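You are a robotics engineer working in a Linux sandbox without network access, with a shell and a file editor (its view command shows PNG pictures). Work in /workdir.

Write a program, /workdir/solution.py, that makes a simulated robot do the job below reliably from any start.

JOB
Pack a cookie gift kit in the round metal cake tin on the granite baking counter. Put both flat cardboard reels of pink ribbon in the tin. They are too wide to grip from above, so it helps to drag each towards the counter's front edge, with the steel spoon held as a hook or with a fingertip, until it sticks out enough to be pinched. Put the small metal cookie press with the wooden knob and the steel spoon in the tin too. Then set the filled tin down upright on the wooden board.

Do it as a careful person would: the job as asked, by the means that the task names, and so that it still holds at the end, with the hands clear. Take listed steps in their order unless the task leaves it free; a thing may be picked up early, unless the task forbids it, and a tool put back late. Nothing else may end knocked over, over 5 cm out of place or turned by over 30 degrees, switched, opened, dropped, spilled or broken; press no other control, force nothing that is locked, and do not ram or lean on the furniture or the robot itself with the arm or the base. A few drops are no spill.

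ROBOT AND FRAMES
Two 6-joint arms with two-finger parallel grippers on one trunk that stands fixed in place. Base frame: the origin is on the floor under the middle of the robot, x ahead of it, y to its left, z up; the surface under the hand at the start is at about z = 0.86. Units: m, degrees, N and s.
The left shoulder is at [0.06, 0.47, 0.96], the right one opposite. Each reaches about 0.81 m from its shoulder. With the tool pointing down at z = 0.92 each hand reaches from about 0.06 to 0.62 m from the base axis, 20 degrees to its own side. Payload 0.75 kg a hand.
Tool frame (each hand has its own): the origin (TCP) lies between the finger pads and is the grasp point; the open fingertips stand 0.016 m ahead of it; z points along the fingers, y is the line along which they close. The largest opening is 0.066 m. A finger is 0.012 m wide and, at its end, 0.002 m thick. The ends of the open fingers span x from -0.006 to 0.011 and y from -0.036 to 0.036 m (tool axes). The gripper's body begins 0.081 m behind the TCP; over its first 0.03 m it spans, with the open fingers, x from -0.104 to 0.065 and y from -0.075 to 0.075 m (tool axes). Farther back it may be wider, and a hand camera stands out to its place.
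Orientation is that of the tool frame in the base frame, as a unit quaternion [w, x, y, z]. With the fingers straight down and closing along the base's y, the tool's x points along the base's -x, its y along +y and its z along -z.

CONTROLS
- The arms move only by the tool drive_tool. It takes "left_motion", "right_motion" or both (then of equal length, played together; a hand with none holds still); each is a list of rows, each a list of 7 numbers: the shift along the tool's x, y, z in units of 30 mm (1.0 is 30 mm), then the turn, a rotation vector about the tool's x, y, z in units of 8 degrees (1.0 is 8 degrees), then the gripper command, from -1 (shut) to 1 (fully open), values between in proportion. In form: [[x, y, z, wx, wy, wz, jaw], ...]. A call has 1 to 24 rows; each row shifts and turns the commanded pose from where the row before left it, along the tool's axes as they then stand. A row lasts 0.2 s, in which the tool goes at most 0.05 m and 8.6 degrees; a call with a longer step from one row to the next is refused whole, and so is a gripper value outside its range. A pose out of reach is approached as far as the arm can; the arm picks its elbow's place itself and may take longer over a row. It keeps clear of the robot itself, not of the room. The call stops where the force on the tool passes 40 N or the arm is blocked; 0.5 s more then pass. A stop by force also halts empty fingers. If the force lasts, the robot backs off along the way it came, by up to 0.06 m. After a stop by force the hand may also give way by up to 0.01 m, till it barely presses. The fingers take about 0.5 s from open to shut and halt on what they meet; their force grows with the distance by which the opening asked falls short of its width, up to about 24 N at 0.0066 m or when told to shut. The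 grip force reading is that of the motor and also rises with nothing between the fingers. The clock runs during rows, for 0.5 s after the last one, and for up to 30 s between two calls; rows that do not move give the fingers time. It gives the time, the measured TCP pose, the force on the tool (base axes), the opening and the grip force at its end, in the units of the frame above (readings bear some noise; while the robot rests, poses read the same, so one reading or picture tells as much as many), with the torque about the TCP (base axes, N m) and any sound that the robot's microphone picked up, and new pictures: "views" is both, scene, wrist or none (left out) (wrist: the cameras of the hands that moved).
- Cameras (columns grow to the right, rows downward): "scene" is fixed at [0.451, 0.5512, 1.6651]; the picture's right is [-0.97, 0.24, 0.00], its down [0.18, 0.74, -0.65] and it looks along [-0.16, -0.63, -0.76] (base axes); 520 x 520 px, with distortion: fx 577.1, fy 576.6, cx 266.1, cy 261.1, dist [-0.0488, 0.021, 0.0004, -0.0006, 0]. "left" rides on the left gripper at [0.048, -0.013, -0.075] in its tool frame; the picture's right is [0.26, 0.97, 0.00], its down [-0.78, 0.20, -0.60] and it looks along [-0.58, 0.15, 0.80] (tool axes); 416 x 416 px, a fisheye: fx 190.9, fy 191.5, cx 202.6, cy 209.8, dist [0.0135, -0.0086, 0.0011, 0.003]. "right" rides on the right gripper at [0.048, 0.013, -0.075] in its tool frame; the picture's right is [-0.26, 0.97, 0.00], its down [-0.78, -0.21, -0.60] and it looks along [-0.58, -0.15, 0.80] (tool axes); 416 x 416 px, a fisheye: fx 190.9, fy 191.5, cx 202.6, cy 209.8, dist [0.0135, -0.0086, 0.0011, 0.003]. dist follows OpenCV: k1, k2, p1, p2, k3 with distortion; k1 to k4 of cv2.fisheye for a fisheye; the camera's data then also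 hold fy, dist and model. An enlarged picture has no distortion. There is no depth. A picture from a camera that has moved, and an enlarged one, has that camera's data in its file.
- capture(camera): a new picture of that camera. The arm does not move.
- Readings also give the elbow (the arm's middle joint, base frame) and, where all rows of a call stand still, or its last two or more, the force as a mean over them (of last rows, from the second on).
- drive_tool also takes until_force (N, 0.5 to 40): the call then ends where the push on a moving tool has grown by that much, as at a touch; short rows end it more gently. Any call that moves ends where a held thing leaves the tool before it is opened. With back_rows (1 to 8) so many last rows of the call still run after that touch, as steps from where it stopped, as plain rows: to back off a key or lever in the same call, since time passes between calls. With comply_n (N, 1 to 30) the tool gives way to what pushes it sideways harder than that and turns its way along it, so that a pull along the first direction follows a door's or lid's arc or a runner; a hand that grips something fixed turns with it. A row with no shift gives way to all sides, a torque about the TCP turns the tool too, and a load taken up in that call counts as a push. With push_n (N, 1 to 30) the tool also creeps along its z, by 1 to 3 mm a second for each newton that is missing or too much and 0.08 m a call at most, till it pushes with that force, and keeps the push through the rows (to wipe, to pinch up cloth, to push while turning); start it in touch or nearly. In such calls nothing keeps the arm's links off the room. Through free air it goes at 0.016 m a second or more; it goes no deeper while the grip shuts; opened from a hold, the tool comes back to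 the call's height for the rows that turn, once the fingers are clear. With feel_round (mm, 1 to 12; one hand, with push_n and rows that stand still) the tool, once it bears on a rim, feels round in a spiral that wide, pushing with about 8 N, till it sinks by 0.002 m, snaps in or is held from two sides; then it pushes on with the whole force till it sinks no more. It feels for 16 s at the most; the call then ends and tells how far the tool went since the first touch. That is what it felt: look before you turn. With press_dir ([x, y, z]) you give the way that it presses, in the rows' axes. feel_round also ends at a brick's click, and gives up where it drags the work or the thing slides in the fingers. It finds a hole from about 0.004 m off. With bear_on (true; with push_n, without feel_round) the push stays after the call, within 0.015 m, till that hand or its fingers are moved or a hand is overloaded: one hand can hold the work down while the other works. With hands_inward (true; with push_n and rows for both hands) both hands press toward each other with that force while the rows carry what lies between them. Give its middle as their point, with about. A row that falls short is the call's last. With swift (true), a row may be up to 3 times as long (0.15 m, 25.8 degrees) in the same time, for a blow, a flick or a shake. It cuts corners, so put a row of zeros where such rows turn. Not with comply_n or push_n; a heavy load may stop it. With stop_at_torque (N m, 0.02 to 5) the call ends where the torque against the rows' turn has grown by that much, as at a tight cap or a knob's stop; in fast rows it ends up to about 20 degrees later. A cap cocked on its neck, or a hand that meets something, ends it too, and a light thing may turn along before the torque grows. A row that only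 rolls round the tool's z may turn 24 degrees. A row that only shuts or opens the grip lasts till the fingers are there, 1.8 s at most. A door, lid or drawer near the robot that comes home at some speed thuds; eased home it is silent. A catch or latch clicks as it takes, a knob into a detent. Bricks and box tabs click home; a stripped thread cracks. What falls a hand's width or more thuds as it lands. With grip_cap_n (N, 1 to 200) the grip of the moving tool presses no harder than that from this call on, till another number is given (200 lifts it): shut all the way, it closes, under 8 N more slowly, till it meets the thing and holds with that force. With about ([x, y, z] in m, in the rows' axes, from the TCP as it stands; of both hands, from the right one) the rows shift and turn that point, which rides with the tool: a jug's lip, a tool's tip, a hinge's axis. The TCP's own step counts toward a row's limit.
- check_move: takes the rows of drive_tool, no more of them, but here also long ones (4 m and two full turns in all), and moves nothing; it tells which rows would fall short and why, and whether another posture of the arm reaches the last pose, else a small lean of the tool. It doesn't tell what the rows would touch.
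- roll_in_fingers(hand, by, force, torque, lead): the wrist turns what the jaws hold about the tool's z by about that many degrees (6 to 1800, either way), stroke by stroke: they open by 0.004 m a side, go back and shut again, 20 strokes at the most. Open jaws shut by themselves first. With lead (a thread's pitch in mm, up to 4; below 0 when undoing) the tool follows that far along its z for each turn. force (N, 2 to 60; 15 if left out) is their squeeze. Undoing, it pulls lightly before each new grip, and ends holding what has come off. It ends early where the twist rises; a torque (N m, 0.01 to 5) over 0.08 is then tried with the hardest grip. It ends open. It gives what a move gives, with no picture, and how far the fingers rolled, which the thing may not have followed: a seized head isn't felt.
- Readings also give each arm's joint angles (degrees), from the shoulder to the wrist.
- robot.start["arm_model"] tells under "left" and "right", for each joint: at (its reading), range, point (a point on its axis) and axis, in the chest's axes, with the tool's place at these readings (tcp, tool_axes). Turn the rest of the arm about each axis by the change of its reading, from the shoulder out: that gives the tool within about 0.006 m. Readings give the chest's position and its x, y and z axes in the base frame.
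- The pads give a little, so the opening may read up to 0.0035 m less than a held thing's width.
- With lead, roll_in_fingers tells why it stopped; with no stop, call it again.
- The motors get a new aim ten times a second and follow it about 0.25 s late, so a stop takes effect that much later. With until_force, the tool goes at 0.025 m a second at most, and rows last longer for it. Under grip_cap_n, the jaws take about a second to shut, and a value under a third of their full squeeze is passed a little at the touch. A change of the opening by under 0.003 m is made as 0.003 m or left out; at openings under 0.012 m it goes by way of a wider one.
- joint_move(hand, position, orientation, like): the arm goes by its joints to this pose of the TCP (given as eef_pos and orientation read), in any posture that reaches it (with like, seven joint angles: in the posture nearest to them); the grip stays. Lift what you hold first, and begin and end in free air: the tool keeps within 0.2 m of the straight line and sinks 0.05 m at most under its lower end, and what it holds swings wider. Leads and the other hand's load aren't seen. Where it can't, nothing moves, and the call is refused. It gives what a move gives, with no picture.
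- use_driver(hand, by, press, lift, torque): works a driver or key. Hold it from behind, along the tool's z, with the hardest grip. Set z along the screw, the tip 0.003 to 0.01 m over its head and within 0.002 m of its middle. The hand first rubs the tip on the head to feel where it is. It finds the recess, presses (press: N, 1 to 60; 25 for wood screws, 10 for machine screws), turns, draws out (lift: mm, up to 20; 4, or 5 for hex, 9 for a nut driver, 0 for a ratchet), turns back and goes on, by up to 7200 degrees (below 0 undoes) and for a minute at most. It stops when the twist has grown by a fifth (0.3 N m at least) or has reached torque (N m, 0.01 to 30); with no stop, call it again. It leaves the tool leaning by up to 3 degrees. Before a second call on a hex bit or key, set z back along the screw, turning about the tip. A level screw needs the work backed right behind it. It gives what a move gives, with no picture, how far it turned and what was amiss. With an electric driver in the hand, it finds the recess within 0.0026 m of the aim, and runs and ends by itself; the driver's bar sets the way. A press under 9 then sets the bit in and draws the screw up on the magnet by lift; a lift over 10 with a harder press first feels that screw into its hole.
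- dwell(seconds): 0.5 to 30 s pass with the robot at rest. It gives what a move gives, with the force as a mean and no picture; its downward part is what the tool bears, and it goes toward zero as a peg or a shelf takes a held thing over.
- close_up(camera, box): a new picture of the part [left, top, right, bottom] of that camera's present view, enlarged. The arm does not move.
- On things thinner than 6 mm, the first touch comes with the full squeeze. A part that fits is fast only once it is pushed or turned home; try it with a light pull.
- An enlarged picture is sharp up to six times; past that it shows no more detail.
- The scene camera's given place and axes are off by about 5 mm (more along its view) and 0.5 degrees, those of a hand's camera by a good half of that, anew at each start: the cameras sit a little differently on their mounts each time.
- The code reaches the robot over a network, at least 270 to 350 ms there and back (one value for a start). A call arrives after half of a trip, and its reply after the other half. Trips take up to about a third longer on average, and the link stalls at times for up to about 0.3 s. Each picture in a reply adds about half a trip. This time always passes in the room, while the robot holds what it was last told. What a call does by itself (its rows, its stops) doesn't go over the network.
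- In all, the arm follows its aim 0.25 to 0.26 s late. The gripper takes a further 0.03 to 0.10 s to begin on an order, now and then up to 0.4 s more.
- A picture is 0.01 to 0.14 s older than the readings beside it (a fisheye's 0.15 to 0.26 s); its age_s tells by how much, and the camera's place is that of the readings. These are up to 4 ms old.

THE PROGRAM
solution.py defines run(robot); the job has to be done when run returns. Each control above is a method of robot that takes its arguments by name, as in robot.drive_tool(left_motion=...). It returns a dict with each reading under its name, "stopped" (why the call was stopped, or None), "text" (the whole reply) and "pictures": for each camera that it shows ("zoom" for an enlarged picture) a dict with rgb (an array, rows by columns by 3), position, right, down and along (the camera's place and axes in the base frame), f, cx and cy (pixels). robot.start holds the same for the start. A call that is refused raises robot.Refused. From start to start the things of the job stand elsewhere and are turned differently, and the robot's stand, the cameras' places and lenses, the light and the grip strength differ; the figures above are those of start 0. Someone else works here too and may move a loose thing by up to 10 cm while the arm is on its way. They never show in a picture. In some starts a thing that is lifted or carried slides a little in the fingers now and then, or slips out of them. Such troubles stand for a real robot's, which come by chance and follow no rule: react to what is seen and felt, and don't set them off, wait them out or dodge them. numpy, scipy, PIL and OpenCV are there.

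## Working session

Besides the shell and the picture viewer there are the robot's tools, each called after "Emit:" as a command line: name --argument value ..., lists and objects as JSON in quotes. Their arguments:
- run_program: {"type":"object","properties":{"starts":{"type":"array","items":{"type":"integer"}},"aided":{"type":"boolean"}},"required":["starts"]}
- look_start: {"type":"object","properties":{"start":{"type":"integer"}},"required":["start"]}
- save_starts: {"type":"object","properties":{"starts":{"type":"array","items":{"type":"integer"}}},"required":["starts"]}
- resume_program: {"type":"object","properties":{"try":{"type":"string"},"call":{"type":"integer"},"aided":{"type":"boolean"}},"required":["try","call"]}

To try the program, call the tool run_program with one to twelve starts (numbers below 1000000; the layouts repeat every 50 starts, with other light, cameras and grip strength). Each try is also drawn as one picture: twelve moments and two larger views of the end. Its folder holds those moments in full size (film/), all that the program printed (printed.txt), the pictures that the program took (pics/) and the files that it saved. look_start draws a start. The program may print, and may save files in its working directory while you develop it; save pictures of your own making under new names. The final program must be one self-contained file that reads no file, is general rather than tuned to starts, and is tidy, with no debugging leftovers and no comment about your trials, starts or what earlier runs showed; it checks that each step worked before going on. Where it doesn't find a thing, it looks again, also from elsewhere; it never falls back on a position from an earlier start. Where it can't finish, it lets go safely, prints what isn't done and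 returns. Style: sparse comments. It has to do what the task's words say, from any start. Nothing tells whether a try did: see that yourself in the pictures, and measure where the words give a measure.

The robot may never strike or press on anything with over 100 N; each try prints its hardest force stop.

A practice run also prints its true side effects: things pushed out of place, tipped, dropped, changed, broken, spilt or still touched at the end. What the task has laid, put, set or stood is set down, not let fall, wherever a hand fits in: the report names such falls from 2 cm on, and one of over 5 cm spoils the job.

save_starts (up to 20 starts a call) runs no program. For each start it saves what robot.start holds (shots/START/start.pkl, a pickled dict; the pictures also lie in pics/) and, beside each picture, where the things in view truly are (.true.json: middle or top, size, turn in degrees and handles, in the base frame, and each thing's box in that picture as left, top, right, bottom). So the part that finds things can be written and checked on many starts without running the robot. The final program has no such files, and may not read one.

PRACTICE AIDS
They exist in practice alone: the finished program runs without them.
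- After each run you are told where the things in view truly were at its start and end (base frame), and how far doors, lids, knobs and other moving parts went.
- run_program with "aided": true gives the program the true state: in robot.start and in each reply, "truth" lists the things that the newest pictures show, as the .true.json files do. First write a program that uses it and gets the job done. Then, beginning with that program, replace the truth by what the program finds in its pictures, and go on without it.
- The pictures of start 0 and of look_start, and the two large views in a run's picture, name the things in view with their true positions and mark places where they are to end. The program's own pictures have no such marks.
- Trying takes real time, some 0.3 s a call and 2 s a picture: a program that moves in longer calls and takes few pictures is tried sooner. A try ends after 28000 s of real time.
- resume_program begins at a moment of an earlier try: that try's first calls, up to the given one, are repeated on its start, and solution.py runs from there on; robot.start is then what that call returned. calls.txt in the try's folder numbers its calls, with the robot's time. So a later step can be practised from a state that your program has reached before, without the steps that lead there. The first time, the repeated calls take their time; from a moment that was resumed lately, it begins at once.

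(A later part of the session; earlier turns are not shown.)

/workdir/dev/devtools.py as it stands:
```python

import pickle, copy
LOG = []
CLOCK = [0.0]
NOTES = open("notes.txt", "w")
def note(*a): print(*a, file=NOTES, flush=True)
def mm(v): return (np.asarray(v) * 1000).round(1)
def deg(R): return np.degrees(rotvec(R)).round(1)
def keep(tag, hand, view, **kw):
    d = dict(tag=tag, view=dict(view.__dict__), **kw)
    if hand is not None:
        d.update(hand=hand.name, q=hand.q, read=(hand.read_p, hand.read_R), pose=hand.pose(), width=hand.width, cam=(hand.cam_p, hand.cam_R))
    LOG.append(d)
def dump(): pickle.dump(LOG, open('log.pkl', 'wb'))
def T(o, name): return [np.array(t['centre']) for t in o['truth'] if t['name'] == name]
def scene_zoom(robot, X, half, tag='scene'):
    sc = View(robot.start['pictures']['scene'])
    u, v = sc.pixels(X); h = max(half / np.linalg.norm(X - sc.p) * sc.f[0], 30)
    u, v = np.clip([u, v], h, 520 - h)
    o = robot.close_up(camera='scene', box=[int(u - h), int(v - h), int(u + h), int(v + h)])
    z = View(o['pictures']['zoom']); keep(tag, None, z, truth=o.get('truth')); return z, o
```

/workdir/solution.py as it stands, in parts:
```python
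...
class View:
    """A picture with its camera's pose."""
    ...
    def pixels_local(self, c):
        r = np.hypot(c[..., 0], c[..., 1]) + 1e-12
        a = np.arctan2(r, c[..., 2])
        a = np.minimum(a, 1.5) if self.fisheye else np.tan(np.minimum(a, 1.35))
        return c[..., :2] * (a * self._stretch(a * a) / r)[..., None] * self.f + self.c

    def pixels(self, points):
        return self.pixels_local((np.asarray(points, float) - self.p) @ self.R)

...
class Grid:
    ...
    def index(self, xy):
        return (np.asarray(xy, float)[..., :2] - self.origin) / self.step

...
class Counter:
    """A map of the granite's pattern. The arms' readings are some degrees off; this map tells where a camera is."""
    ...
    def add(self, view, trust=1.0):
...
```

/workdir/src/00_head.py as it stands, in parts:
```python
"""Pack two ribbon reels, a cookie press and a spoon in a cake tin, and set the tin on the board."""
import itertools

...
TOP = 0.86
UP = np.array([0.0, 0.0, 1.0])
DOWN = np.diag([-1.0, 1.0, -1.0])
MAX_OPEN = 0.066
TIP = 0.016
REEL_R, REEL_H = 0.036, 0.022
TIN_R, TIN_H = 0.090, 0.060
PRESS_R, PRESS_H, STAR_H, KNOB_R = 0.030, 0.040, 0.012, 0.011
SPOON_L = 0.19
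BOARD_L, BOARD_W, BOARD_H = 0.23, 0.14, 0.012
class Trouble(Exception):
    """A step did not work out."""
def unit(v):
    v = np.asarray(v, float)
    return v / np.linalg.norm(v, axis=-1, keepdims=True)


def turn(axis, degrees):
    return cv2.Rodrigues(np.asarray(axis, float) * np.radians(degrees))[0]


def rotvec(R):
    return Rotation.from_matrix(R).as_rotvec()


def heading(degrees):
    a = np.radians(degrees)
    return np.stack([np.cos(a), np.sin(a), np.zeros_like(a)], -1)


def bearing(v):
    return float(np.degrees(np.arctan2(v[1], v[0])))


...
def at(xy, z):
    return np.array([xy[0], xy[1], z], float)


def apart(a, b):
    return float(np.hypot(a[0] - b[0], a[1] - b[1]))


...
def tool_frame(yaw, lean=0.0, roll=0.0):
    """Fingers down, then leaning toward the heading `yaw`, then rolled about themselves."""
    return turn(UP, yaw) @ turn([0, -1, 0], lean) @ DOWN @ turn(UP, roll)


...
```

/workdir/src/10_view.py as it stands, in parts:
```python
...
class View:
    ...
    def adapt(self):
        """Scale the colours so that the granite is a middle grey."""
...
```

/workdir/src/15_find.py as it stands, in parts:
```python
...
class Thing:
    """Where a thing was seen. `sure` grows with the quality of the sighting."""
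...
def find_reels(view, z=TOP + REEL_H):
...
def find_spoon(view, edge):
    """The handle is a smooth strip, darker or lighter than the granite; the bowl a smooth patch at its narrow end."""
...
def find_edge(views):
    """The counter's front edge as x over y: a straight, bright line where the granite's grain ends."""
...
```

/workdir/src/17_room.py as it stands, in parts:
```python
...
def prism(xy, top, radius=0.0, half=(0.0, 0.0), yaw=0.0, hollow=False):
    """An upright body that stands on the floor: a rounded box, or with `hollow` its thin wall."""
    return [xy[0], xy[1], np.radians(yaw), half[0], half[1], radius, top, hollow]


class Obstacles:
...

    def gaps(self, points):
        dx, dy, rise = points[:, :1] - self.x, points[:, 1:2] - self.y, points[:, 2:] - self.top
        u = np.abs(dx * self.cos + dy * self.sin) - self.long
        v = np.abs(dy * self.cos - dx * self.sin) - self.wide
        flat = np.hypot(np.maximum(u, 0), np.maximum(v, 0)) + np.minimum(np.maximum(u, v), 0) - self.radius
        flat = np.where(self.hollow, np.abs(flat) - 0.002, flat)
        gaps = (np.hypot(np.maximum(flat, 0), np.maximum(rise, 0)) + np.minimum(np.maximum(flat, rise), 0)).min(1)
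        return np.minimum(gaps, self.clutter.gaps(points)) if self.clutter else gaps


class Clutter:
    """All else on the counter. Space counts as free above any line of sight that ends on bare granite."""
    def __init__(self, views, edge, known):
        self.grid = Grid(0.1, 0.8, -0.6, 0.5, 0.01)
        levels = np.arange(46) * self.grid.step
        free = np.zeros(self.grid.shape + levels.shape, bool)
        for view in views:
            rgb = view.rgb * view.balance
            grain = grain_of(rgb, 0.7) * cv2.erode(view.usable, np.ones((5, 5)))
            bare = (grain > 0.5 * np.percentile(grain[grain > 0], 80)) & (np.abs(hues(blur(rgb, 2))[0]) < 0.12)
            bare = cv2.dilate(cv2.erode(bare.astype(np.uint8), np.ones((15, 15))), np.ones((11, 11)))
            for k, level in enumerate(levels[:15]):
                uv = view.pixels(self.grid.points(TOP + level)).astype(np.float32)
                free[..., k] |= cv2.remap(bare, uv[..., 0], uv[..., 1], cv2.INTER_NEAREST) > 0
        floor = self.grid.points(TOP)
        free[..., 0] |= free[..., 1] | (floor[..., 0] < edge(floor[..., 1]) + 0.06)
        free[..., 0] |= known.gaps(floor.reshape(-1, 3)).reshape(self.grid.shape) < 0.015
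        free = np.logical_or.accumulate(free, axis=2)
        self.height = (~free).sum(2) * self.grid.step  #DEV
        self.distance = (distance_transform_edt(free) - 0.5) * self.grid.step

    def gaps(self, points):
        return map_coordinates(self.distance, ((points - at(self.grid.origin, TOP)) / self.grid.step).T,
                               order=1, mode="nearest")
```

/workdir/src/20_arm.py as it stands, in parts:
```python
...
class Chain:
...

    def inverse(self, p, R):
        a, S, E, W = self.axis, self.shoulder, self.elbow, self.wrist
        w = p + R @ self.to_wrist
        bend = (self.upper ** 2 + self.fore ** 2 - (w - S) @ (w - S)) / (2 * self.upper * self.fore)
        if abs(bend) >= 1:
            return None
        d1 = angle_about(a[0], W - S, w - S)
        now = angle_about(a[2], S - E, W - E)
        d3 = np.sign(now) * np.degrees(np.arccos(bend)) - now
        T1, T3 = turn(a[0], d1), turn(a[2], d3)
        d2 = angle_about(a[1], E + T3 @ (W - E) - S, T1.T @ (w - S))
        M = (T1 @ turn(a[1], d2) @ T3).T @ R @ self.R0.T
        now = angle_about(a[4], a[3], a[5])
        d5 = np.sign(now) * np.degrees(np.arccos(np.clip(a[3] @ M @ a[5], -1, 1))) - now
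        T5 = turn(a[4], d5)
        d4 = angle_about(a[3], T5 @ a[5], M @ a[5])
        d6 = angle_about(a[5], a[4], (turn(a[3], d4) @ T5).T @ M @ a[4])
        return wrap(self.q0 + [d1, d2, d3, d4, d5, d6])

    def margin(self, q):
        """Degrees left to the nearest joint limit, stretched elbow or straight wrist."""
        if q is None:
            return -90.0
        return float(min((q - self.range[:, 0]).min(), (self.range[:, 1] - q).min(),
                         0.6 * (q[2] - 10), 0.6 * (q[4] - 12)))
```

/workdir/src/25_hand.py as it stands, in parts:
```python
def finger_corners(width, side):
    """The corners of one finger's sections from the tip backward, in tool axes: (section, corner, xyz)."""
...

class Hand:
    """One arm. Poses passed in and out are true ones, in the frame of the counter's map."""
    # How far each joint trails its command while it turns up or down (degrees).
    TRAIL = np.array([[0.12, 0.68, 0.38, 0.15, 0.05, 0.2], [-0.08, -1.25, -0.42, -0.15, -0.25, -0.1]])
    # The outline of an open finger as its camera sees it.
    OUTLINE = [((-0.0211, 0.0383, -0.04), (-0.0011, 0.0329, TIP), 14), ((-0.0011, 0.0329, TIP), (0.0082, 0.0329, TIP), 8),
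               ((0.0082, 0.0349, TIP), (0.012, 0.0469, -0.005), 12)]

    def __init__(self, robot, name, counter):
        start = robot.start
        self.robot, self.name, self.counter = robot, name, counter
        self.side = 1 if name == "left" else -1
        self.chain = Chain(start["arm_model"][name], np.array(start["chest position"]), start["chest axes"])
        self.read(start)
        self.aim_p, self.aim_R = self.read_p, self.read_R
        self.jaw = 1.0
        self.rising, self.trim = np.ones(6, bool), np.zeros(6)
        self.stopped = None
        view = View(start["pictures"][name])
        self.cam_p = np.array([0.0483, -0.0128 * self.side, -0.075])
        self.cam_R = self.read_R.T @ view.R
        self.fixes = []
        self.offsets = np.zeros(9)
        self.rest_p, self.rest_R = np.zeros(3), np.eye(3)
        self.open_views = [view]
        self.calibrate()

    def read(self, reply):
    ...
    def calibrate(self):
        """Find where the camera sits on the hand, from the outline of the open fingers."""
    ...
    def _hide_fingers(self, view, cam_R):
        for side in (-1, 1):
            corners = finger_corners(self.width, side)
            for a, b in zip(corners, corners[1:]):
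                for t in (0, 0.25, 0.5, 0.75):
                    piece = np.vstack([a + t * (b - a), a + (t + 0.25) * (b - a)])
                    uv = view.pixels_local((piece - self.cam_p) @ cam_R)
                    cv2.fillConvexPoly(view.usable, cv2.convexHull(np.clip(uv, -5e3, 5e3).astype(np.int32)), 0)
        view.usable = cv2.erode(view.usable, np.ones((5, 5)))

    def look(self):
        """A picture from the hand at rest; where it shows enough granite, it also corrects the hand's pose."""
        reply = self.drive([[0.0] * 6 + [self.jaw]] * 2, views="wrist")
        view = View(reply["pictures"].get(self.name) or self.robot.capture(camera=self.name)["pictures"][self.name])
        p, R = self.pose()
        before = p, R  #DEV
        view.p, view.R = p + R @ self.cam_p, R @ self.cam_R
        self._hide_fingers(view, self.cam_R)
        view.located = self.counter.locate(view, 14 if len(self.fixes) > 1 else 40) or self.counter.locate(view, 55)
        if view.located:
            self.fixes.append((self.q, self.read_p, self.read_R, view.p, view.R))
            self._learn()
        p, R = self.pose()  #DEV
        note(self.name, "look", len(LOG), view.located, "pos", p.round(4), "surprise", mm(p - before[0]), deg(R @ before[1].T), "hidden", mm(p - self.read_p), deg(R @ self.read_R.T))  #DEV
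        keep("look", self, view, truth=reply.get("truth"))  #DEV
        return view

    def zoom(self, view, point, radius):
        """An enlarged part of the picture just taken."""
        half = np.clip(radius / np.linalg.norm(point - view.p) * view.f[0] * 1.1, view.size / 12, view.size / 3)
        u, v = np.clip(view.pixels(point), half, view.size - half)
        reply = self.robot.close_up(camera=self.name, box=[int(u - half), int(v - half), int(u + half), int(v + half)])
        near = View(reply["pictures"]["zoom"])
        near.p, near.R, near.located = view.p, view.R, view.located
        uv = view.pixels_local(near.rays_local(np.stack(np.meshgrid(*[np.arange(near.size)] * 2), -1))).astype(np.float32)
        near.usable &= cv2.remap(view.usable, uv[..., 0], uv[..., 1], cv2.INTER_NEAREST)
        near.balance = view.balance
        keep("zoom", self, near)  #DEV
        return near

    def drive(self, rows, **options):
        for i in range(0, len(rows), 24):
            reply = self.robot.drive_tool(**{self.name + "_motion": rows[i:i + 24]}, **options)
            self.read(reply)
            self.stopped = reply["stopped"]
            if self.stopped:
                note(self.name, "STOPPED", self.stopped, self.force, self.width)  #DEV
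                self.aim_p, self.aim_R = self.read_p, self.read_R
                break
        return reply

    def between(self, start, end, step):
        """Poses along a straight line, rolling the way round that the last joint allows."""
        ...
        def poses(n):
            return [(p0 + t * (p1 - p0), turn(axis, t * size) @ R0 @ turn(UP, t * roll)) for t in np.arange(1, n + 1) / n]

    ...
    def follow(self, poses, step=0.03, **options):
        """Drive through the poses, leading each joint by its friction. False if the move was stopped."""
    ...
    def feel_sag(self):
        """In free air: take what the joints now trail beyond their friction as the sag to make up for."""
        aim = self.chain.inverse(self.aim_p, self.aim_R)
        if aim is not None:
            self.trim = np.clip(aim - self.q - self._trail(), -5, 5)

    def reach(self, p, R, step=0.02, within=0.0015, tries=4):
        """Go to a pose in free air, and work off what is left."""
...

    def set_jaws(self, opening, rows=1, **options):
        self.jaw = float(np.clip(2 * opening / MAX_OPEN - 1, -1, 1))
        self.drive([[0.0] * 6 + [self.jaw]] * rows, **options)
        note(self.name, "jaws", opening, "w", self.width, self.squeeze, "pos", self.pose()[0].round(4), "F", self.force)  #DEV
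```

View /workdir/pics/a.png

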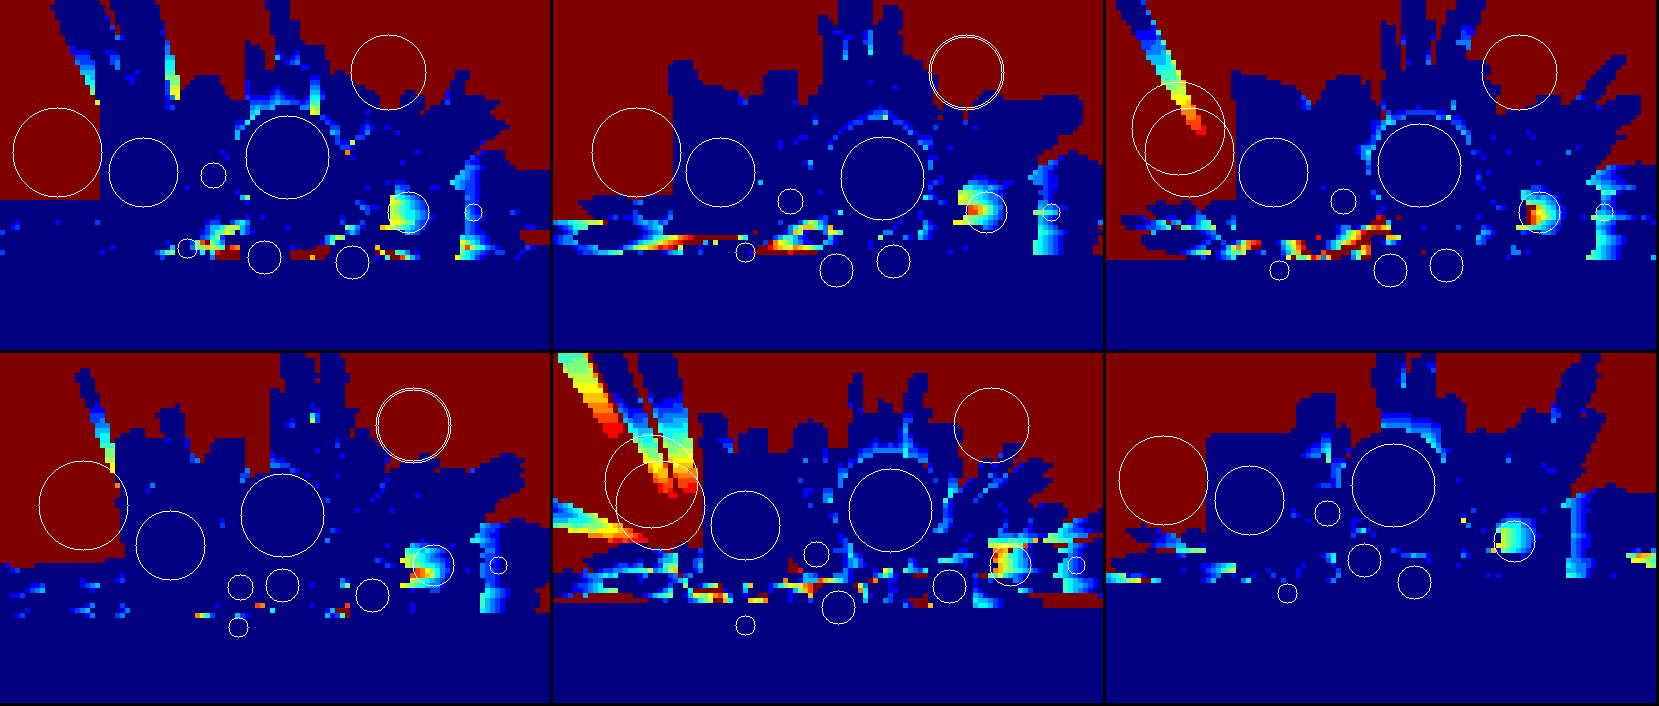

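```bash
cd /workdir && python3 - <<'E'
p='/workdir/src/17_room.py'
s=open(p).read()
a=s.index('        floor = self.grid.points(TOP)'); b=s.index('    def gaps(self, points):\n        return map_coord')
s=s[:a]+'''        free[..., 0] |= free[..., 1]
        height = (~np.logical_or.accumulate(free, axis=2)).sum(2).astype(np.uint8)
        floor = self.grid.points(TOP)
        cleared = known.gaps(floor.reshape(-1, 3)).reshape(self.grid.shape) < 0.015
        cleared |= floor[..., 0] < edge(floor[..., 1]) + 0.06
        for operation, size in ((cv2.MORPH_OPEN, 5), (cv2.MORPH_CLOSE, 7)):
            height = cv2.morphologyEx(height * ~cleared, operation, np.ones((size, size)))
        self.height = height * ~cleared  #DEV
        self.distance = (distance_transform_edt(np.arange(len(levels)) >= (height * ~cleared)[..., None]) - 0.5) * self.grid.step

'''+s[b:]
open(p,'w').write(s)

p='/workdir/src/20_arm.py'
s=open(p).read()
s=s.replace('''    def inverse(self, p, R):''','''    def elbow_at(self, q):
        d = q - self.q0
        return self.shoulder + turn(self.axis[0], d[0]) @ turn(self.axis[1], d[1]) @ (self.elbow - self.shoulder)

    def inverse(self, p, R):''')
open(p,'w').write(s)

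p='/workdir/src/25_hand.py'
s=open(p).read()
s=s.replace('''class Hand:
    """One arm.''','''@functools.lru_cache(maxsize=None)
def gripper_balls(millimetres):
    """Balls that outline the gripper at an opening: rows of x, y, z and radius in tool axes."""
    balls = []
    for side in (-1, 1):
        corners = finger_corners(millimetres / 1000, side)
        for a, b in zip(corners, corners[1:]):
            for t in np.arange(0, 1, 0.008 / (a[0, 2] - b[0, 2])):
                balls += [(*corner, 0.0) for corner in a + t * (b - a)]
    for x, y in itertools.product(np.linspace(-0.094, 0.055, 11), np.linspace(-0.065, 0.065, 10)):
        balls += [(x, y, z, 0.01) for z in ((-0.091, -0.11, -0.13) if abs(y) > 0.06 or not -0.09 < x < 0.05 else (-0.091,))]
    balls += [(0.05, y, -0.08, 0.018) for y in (-0.013, 0.013)] + [(0, 0, z, 0.05) for z in (-0.15, -0.18, -0.21)]
    return np.array(balls)


def cylinder_points(centre, axis, radius, height):
    across = np.linalg.svd([axis])[2][1:]
    ring = radius * AROUND[::max(int(0.6 / radius), 1), :2] @ across
    return np.vstack([centre + ring + h * np.asarray(axis) for h in (-height / 2, 0, height / 2)])


class Hand:
    """One arm.''')
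s=s.replace('''        self.stopped = None
''','''        self.stopped = None
        self.load = None
''',1)
a=s.index('    def zoom(self'); b=s.index('    def drive(self')
s=s[:a]+s[b:]
s=s.replace('''        view.usable = cv2.erode(view.usable, np.ones((5, 5)))

''','''        view.bare = view.usable.copy()  #DEV
        if self.load is not None and np.ptp(self.load, axis=0).max() < 0.1:
            uv = view.pixels_local((self.load - self.cam_p) @ cam_R)
            cv2.fillConvexPoly(view.usable, cv2.convexHull(uv.astype(np.int32)), 0)
        view.usable = cv2.erode(view.usable, np.ones((5, 5)))

''')
s=s.replace('''        if view.located:
            self.fixes.append''','''        view.adapt()
        if view.located:
            self.fixes.append''')
s=s.replace('''    def set_jaws(self, opening, rows=1, **options):
        self.jaw = float(np.clip(2 * opening / MAX_OPEN - 1, -1, 1))
        self.drive([[0.0] * 6 + [self.jaw]] * rows, **options)
''','''    def joints(self, p, R):
        """The joint angles for a pose, or None if it is not comfortably in reach."""
        q = self.chain.inverse(p - self.offsets[6:] - self.rest_p, R)
        return q if self.chain.margin(q) > 5 else None

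    def gap(self, obstacles, p, R, opening=None, load=None):
        """The least distance of arm, gripper and load from the obstacles; -1 out of reach."""
        q = self.joints(p, R)
        if q is None:
            return -1.0
        balls = gripper_balls(int(1000 * (self.width if opening is None else opening)))
        forearm = np.linspace(p + R @ self.chain.to_wrist, self.chain.elbow_at(q), 8)
        load = np.zeros((0, 3)) if load is None else load
        gaps = obstacles.gaps(np.vstack([p + balls[:, :3] @ R.T, forearm, p + load @ R.T]))
        return float((gaps - np.r_[balls[:, 3], np.full(8, 0.05), np.zeros(len(load))]).min())

    def route_gap(self, obstacles, poses, least):
        gap, before = 1.0, self.q
        for start, end in zip(poses, poses[1:]):
            for p, R in self.between(start, end, 0.02):
                q = self.chain.inverse(p - self.offsets[6:] - self.rest_p, R)
                if self.chain.margin(q) < 1 or np.abs(q - before).max() > 40:
                    return -1.0
                before = q
                if self.chain.margin(q) > 5:
                    gap = min(gap, self.gap(obstacles, p, R, load=self.load))
                if gap < least:
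                    return gap
        return gap

    def travel(self, obstacles, p, R, step=0.035):
        """Go to a pose through free air, by way of raised poses where the straight way is not clear."""
        start, end = self.pose(), (np.asarray(p, float), R)
        ends = [self.gap(obstacles, *pose, load=self.load) for pose in (start, end)]
        wanted = min([0.03] + [gap - 0.003 for gap in ends if gap > -1])

        def raised(pose, rise, back):
            return pose[0] + rise * UP + back * unit(at(self.chain.shoulder - pose[0], 0)), pose[1]

        ways = [[]]
        for rise, back in itertools.product((0.04, 0.08, 0.13), (0.0, 0.05, 0.12)):
            a, b = raised(start, rise, back), raised(end, rise, back)
            ways += [[a], [b], [a, b]]
        for y, (rise, back) in itertools.product((0.12, 0.25), ((0.0, 0.0), (0.06, 0.03), (0.12, 0.08))):
            middle = np.array([0.27, y * self.side, 1.08]), DOWN
            ways.append([raised(start, rise, back), middle, raised(end, rise, back)])
        best, least = None, min(wanted, 0.004)
        for way in ways:
            gap = self.route_gap(obstacles, [start, *way, end], least)
            if gap >= least:
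                best, least = way, gap + 0.002
                if gap >= wanted:
                    break
        if best is None:
            raise Trouble("no clear way for the %s arm" % self.name)
        if not self.follow([*best, end], step):
            raise Trouble("the %s arm was stopped: %s" % (self.name, self.stopped))
        self.feel_sag()

    def set_jaws(self, opening, rows=1, **options):
        jaws = np.linspace(self.jaw, np.clip(2 * opening / MAX_OPEN - 1, -1, 1), rows + 1)[1:]
        self.jaw = float(jaws[-1])
        self.drive([[0.0] * 6 + [float(jaw)] for jaw in jaws], **options)
''')
open(p,'w').write(s)
E
sed -i 's/^import itertools/import functools\nimport itertools/' src/00_head.py
cat >> src/00_head.py <<'E'
E
sed -i 's/^SPOON_L = 0.19/SPOON_L, BOWL_L, BOWL_W = 0.19, 0.06, 0.04\nFLOOR = TOP + 0.002/' src/00_head.py
cat > src/30_job.py <<'E'


# ---------------------------------------------------------------- the job

def upper_normal(R):
    return R[:, 1] * np.sign(R[2, 1])


class Job:
    PARK = np.array([0.10, 0.27, 1.12])
    PINCH_LEAN = 68
    OVERHANG = 0.024

    def __init__(self, robot):
        self.robot = robot
        self.counter = Counter()
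        self.right, self.left = (Hand(robot, name, self.counter) for name in ("right", "left"))
        self.edge = self.clutter = self.tin = self.board = self.press = self.spoon = None
        self.reels = []

    # ---- what is where

    def in_tin(self, thing):
        return apart(thing.xy, self.tin.xy) < TIN_R

    def prisms(self, *without):
        prisms = [prism(reel.xy, FLOOR + REEL_H, REEL_R) for reel in self.reels if reel not in without]
        if self.tin and self.tin not in without:
            prisms.append(prism(self.tin.xy, TOP + TIN_H, TIN_R, hollow=True))
        if self.board and self.board not in without:
            prisms.append(prism(self.board.xy, TOP + BOARD_H, 0, (BOARD_L / 2, BOARD_W / 2), self.board.yaw))
        if self.press and self.press not in without:
            prisms += [prism(self.press.xy, TOP + STAR_H, PRESS_R), prism(self.press.xy, TOP + PRESS_H, KNOB_R)]
        if self.spoon and self.spoon not in without:
            along, top = heading(self.spoon.yaw)[:2], TOP + (0.075 if self.in_tin(self.spoon) else 0.008)
            prisms.append(prism(self.spoon.xy - 0.03 * along, top, 0.006, (0.06, 0), self.spoon.yaw))
            prisms.append(prism(self.spoon.xy + 0.065 * along, TOP + 0.01, BOWL_W / 2, (0.01, 0), self.spoon.yaw))
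        return prisms

    def obstacles(self, *without, counter=True):
        prisms = self.prisms(*without) + [prism((-0.1, 0), 0.81, 0, (0.27, 0.62))]
        if counter:
            yaw = -np.degrees(np.arctan(self.edge[1]))
            prisms.append(prism(at((self.edge(0), 0), 0) + 0.5 * heading(yaw), TOP, 0, (0.5, 2), yaw))
        return Obstacles(prisms, self.clutter)

    def map_counter(self):
        scene = View(self.robot.start["pictures"]["scene"])
        self.counter.add(scene, 0.3)
        for hands in ((), (self.right, self.left)):
            for hand in hands:
                hand.follow([(self.PARK * [1, hand.side, 1], DOWN)], 0.04)
            for y in (-0.22, 0.12):
                middle = np.array([0.41, y, TOP])
                half = min(0.27 * scene.f[0] / np.linalg.norm(middle - scene.p), scene.size / 2)
                u, v = np.clip(scene.pixels(middle), half, scene.size - half)
                box = [int(u - half), int(v - half), int(u + half), int(v + half)]
                self.counter.add(View(self.robot.close_up(camera="scene", box=box)["pictures"]["zoom"]))

    def survey(self):
        views = []
        for hand, stops in ((self.right, ((0.36, -0.30, 1.08, 0), (0.47, -0.18, 1.06, 12), (0.34, -0.08, 1.08, 0))),
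                            (self.left, ((0.30, 0.15, 1.08, 0), (0.42, 0.06, 1.06, 18), (0.33, 0.07, 1.08, 0)))):
            for x, y, z, lean in stops:
                hand.follow([(np.array([x, y, z]), tool_frame(-25 * hand.side * (lean > 0), lean))], 0.04)
                view = hand.look()
                hand.open_views.append(view)
                if view.located:
                    self.counter.add(view)
                    views.append(view)
            hand.calibrate()
            hand.follow([(self.PARK * [1, hand.side, 1], DOWN)], 0.04)
        self.edge = find_edge(views)

        def best(find):
            return max((thing for view in views for thing in find(view)), key=lambda t: t.sure, default=None)

        self.tin, self.board, self.press = best(find_tin), best(find_board), best(find_press)
        self.spoon = best(lambda view: find_spoon(view, self.edge))
        for reel in sorted((reel for view in views for reel in find_reels(view)), key=lambda t: -t.sure):
            if len(self.reels) < 2 and all(apart(reel.xy, other.xy) > 0.05 for other in self.reels):
                self.reels.append(reel)
        self.clutter = Clutter(views, self.edge, Obstacles(self.prisms() + [prism(self.tin.xy, TOP, TIN_R)]))
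        note("survey", self.edge.c, [(n, t.xy.round(4), round(t.sure, 2), round(t.yaw)) for n, t in (("tin", self.tin), ("board", self.board), ("press", self.press), ("spoon", self.spoon), *(("reel", r) for r in self.reels))])  #DEV
        LOG.append(dict(tag="clutter", height=self.clutter.height))  #DEV

    def sight(self, hand, thing, find, within=0.14):
        """Look, and move the thing to where it is seen. Returns how far that is, or None if it is not seen."""
        view = hand.look()
        others = [reel for reel in self.reels if reel is not thing] if thing in self.reels else []
        found = [t for t in (find(view) if view.located else []) if apart(t.xy, thing.xy) < within
                 and all(apart(t.xy, other.xy) > 0.03 for other in others)]
        note("sight", find, [(t.xy.round(4), round(t.sure, 2)) for t in found], "was", thing.xy.round(4))  #DEV
        if not found:
            return None
        seen = max(found, key=lambda t: t.sure)
        moved = apart(seen.xy, thing.xy)
        thing.xy, thing.yaw = seen.xy, seen.yaw
        return moved

    def look_down_on(self, hand, point, height=0.19):
        obstacles, best = self.obstacles(), None
        now = hand.pose()[1]
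        for lean, yaw, roll in itertools.product((0, 10, 20, 32, 45), (-60, -30, 0, 30, 60), (0, -90, 90)):
            R = tool_frame(yaw, lean, roll)
            p = point - height * unit(R @ [-0.08, 0, 1]) - R @ hand.cam_p
            cost = lean + 0.1 * np.degrees(np.linalg.norm(rotvec(now.T @ R)))
            if (best is None or cost < best[0]) and hand.gap(obstacles, p, R, load=hand.load) > 0.02:
                best = cost, p, R
        if best is None:
            raise Trouble("no place to look from")
        hand.travel(obstacles, *best[1:])

    # ---- reels

    def overhang(self, xy):
        return self.edge(xy[1]) + REEL_R - xy[0]

    def pinch_pose(self, xy, yaw):
        """The pose that takes an overhanging reel by its faces, and how deep the fingers then reach."""
        R, out = tool_frame(yaw, self.PINCH_LEAN, -90), -heading(yaw)
        sin, cos = R[:2, 2] @ -out[:2], -R[2, 2]
        rim = at(xy, TOP) + REEL_R * out
        depth = min((self.edge(rim[1]) - rim[0] - 0.005) / R[0, 2], 0.024)
        width = (REEL_H + depth * cos) / sin
        return rim + R @ [-0.003, 0, depth - TIP] + width / 2 * upper_normal(R), R, depth

    def best_pinch(self, reel, xy):
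        obstacles, best = self.obstacles(reel, counter=False), (-1, None)
        for yaw in (0, -10, 10, -20, 20, -30):
            p, R, depth = self.pinch_pose(xy, yaw)
            if self.chain_margin(p, R) > 12:
                gap = min(self.right.gap(obstacles, p + back, R, 0.056) for back in (0 * UP, -0.04 * R[:, 2]))
                best = max(best, (min(gap, 0.015) - 0.0002 * abs(yaw), yaw), key=lambda b: b[0])
        return best

    def chain_margin(self, p, R):
        return self.right.chain.margin(self.right.joints(p, R))

    def slide_gap(self, obstacles, path):
        """How close a reel comes to other things along a path, not counting how close it lies at the start."""
        points = np.vstack([np.linspace(a, b, 12) for a, b in zip(path, path[1:])])
        gaps = obstacles.gaps(np.c_[points, np.full(len(points), TOP + 0.005)]) - REEL_R
        gone = np.linalg.norm(points - path[0], axis=1)
        return float((gaps + np.maximum(0.008 - gaps[0] - 0.2 * gone, 0)).min())

    def way_to_edge(self, reel):
        """The cost and path of the best slide that leaves the reel where it can be pinched."""
        obstacles, best = self.obstacles(reel, counter=False), (np.inf, None)
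        for y in reel.xy[1] + np.arange(-0.2, 0.201, 0.02):
            goal = np.array([self.edge(y) + REEL_R - self.OVERHANG, y])
            room = self.best_pinch(reel, goal)[0]
            if room < 0:
                continue
            corners = [[]] + [[np.array([max(reel.xy[0] + dx, self.edge(y) + 0.03), y])] for dx in (0, -0.03, 0.03)]
            for corner in corners:
                path = [reel.xy, *corner, goal]
                cost = np.linalg.norm(np.diff(path, axis=0), axis=1).sum() + 0.02 * len(corner) - 12 * room
                cost += 25 * max(0.01 - self.slide_gap(obstacles, path), 0)
                best = min(best, (cost, path), key=lambda b: b[0])
        return best

    def fingertip_frame(self, hand, reel, path, z):
        obstacles, best = self.obstacles(reel), (-1, None)
        for lean, yaw, roll in itertools.product((0, 12, 24, 35), (0, 30, -30, 60, -60), (0, -90)):
            R = tool_frame(yaw, lean, roll)
            ends = [at(xy, z) - R @ [0.003, 0, TIP] for xy in path]
            gap = min(hand.gap(obstacles, p, R, 0) for p in ends + [ends[0] + 0.06 * UP, ends[-1] + 0.06 * UP])
            best = max(best, (min(gap, 0.012) - 1e-4 * lean - 1e-5 * (abs(yaw) + abs(roll)), R), key=lambda b: b[0])
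            if best[0] > 0.01:
                break
        return best

    def slide(self, reel, path, base=TOP):
        """Drag a reel along a path with the tip of the shut fingers pressed on it."""
        hand, top = self.right, base + REEL_H
        behind = np.array([0.0 if self.in_tin(reel) else 0.01, 0])
        room, R = self.fingertip_frame(hand, reel, [xy + behind for xy in path], top)
        if room < 0:
            raise Trouble("no room for a fingertip on the reel")

        def tip(xy, z):
            return at(xy + behind, z) - R @ [0.003, 0, TIP], R

        def find(view):
            return find_reels(view, top)

        hand.travel(self.obstacles(), *tip(reel.xy, top + 0.06))
        moved = self.sight(hand, reel, find)
        if moved is None or moved > 0.01:
            return
        hand.set_jaws(0)
        hand.reach(*tip(reel.xy, top + 0.008))
        hand.follow([tip(reel.xy, top - PRESS_DEPTH)], 0.006)
        hand.follow([tip(xy, top - PRESS_DEPTH) for xy in (reel.xy, *path[1:])], 0.008)
        p, R1 = hand.pose()
        expected = (p + R1 @ [0.003, 0, TIP])[:2] - behind
        hand.follow([(p + 0.012 * UP, R), (p + 0.06 * UP, R)], 0.012)
        hand.set_jaws(MAX_OPEN)
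        reel.xy = expected
        self.sight(hand, reel, find)

    def pinch(self, reel):
        hand = self.right
        yaw = self.best_pinch(reel, reel.xy)[1]
        p, R, depth = self.pinch_pose(reel.xy, yaw)
        hand.travel(self.obstacles(), p - 0.05 * R[:, 2] + 0.05 * UP, R)
        self.sight(hand, reel, find_reels)
        p, R, depth = self.pinch_pose(reel.xy, yaw)
        hand.set_jaws(0.056)
        hand.reach(p - 0.035 * R[:, 2], R)
        hand.reach(p, R, 0.008)
        hand.look()  #DEV
        hand.set_jaws(0, 4)
        hand.look()  #DEV
        hand.follow([(p + 0.035 * UP - 0.005 * heading(yaw), R), (p + 0.09 * UP, R)], 0.012)
        held = np.array([0.003, 0, TIP - depth + REEL_R])
        hand.load = cylinder_points(held, [0, 1, 0], REEL_R, REEL_H)
        self.reels.remove(reel)
        hand.look()  #DEV
        return held

    def lay_poses(self, held, xy, yaw, lean):
        """Where the held reel first touches the tin's floor, and where the lower finger has let it down."""
        R0, R1, ahead = tool_frame(yaw, 30, -90), tool_frame(yaw, lean, -90), heading(yaw)
        foot = at(xy, FLOOR) + REEL_R * ahead
        touch = foot - R0 @ (held + [0, 0, REEL_R]) + REEL_H / 2 * upper_normal(R0)
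        clear = foot - 0.076 * ahead + 0.018 * UP - R1 @ [0.003, 0, TIP] + MAX_OPEN / 2 * upper_normal(R1)
        return (touch, R0), (clear, R1)

    def plan_lay(self, held):
        hand, obstacles, best = self.right, self.obstacles(counter=False), (-1, None)
        spots = self.tin.xy + np.vstack([[0, 0]] + [r * AROUND[::30, :2] for r in (0.015, 0.03, 0.04)])
        rooms = obstacles.gaps(np.c_[spots, np.full(len(spots), FLOOR + 0.01)]) - REEL_R
        for i in np.argsort(-rooms):
            for yaw, lean in itertools.product(range(-30, 91, 15), (30, 20, 10)):
                touch, clear = self.lay_poses(held, spots[i], yaw, lean)
                room = min(rooms[i], 0.015)
                for pose, opening, load in ((touch, MAX_OPEN, hand.load), (clear, MAX_OPEN, None),
                                            ((touch[0] + 0.085 * UP, touch[1]), None, hand.load),
                                            ((clear[0] + 0.07 * UP, clear[1]), MAX_OPEN, None)):
                    if room > best[0]:
                        room = min(room, hand.gap(obstacles, *pose, opening, load))
                best = max(best, (room, (spots[i] - self.tin.xy, yaw, lean)), key=lambda b: b[0])
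        note("lay", best)  #DEV
        return best[1]

    def lay(self, held):
        hand = self.right
        offset, yaw, lean = self.plan_lay(held)
        (p, R), _ = self.lay_poses(held, self.tin.xy + offset, yaw, lean)
        hand.travel(self.obstacles(), p + 0.085 * UP, R, 0.025)
        self.sight(hand, self.tin, find_tin)
        (p, R), clear = self.lay_poses(held, self.tin.xy + offset, yaw, lean)
        hand.reach(p + 0.07 * UP, R)
        hand.reach(p + 0.012 * UP, R, 0.012)
        hand.follow([(p, R)], 0.006)
        hand.look()  #DEV
        hand.load = None
        hand.set_jaws(MAX_OPEN, 6)
        hand.follow([clear], 0.004)
        hand.follow([(clear[0] + 0.07 * UP, clear[1])], 0.015)
        reel = Thing(self.tin.xy + offset)
        self.reels.append(reel)
        self.look_down_on(hand, at(self.tin.xy, TOP + 0.03))
        self.sight(hand, reel, lambda view: find_reels(view, FLOOR + REEL_H))
        return reel

    def tidy(self, reel):
        """Slide a reel in the tin to the wall, beside the other one, to leave the floor free."""
        obstacles, best = self.obstacles(reel, counter=False), (np.inf, None)
        others = [other for other in self.reels if other is not reel and self.in_tin(other)]
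        across = heading(bearing(self.tin.xy - self.right.chain.shoulder[:2]) + 90)[:2]
        for way in AROUND[::6, :2]:
            path = [reel.xy, self.tin.xy + (TIN_R - REEL_R - 0.005) * way]
            if others:
                cost = abs(apart(path[1], others[0].xy) - 2 * REEL_R - 0.005)
            else:
                cost = 0.05 * (1 - abs(way @ across))
            cost += 0.1 * apart(*path) + 10 * max(0.002 - self.slide_gap(obstacles, path), 0)
            if cost < best[0] and self.fingertip_frame(self.right, reel, path, FLOOR + REEL_H)[0] > 0.003:
                best = cost, path
        if best[1]:
            self.slide(reel, best[1], FLOOR)

    def pack_reel(self):
        loose = [reel for reel in self.reels if not self.in_tin(reel)]
        reel = min(loose, key=lambda reel: self.way_to_edge(reel)[0])
        for _ in range(4):
            cost, path = self.way_to_edge(reel)
            note("slide", cost, np.round(path, 4))  #DEV
            self.slide(reel, path)
            note("overhang", self.overhang(reel.xy))  #DEV
            if self.overhang(reel.xy) > 0.018:
                break
        self.tidy(self.lay(self.pinch(reel)))
E
cat > dev/e5.py <<'E'

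PRESS_DEPTH=0.005
def run(robot):
    try:
        J=Job(robot); J.map_counter(); J.survey()
        J.pack_reel(); J.pack_reel()
    except Trouble as e: print('TROUBLE',e)
    finally: dump()
E
cat > build.sh <<'E'
#!/bin/sh
cd /workdir; cat src/00_head.py dev/devtools.py $(ls src/*.py | tail -n +2) $1 > solution.py; python3 -m py_compile solution.py
E
chmod +x build.sh; ./build.sh dev/e5.py
```

```text
(no output)
```

Emit:
run_program --starts '[0]' --aided true

```text
start 0: the program ran to its end; ended at 232 s after 120 calls; force stops 0; side effects: none; picture: runs/007_start0/film.png
truly, at the start (base frame, m): ribbon reel middle [0.353, -0.025, 0.871], turned 112.0 degrees; round cake tin middle [0.516, -0.17, 0.89], turned -97.0 degrees; ribbon reel middle [0.334, -0.157, 0.871], turned -60.0 degrees; star cookie press middle [0.443, 0.02, 0.88], turned 90.0 degrees; table spoon middle [0.35, 0.07, 0.863], turned -180.0 degrees; wooden spice board middle [0.5, 0.16, 0.866], turned -180.0 degrees; dish of apricot glaze middle [0.42, -0.37, 0.873], turned 90.0 degrees; stand mixer bowl middle [0.54, 0.331, 0.954], turned -90.0 degrees; stand mixer tilt head middle [0.597, 0.35, 1.15], turned to -0.0 degrees (shut 0.0, open 55.0)
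truly, at the end (base frame, m): ribbon reel middle [0.464, -0.156, 0.874], turned 125.0 degrees; round cake tin middle [0.504, -0.172, 0.89], turned -100.0 degrees; ribbon reel middle [0.523, -0.193, 0.874], turned -86.0 degrees; star cookie press middle [0.443, 0.02, 0.88], turned 90.0 degrees; table spoon middle [0.35, 0.07, 0.863], turned -180.0 degrees; wooden spice board middle [0.5, 0.16, 0.866], turned -180.0 degrees; dish of apricot glaze middle [0.42, -0.37, 0.873], turned 90.0 degrees; baking counter second drawer middle [0.458, -0.26, 0.716], slid to 0.0 (shut 0.0, open 0.38); kitchen scale tare button middle [0.654, -0.025, 0.879], slid to -0.0 (shut 0.0, open 0.002); plain layer gateau middle [0.7, -0.33, 0.978], turned 90.0 degrees; icing turntable plate middle [0.7, -0.33, 0.946], turned to 0.0 degrees (shut 0.0, open 360.0); icing turntable middle [0.7, -0.33, 0.9], turned -90.0 degrees; pastry brush middle [0.42, -0.5, 0.866], turned -180.0 degrees; kitchen scale middle [0.74, 0.03, 0.869], turned -90.0 degrees
truly, parts that move: stand mixer tilt head turns from 0 (shut) to 55 (open) degrees: -0 at the start, -0 to -0 on the way, -0 at the end; icing turntable plate turns from 0 (shut) to 360 (open) degrees: 0 at the start, 0 to 0 on the way, 0 at the end; baking counter second drawer slides from 0 (shut) to 380 (open) mm: 0 at the start, 0 to 0 on the way, 0 at the end; kitchen scale tare button slides from 0 (shut) to 2 (open) mm: -0 at the start, -0 to -0 on the way, -0 at the end; baking counter first drawer slides from 0 (shut) to 380 (open) mm: 0 at the start, 0 to 0 on the way, 0 at the end; stand mixer speed dial turns from 0 (shut) to 120 (open) degrees: 0 at the start, 0 to 0 on the way, 0 at the end; stand mixer whisk turns from 0 (shut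) to 360 (open) degrees: 0 at the start, 0 to 0 on the way, 0 at the end; tart shell iron lid turns from 0 (shut) to 100 (open) degrees: -0 at the start, -0 to -0 on the way, -0 at the end
```

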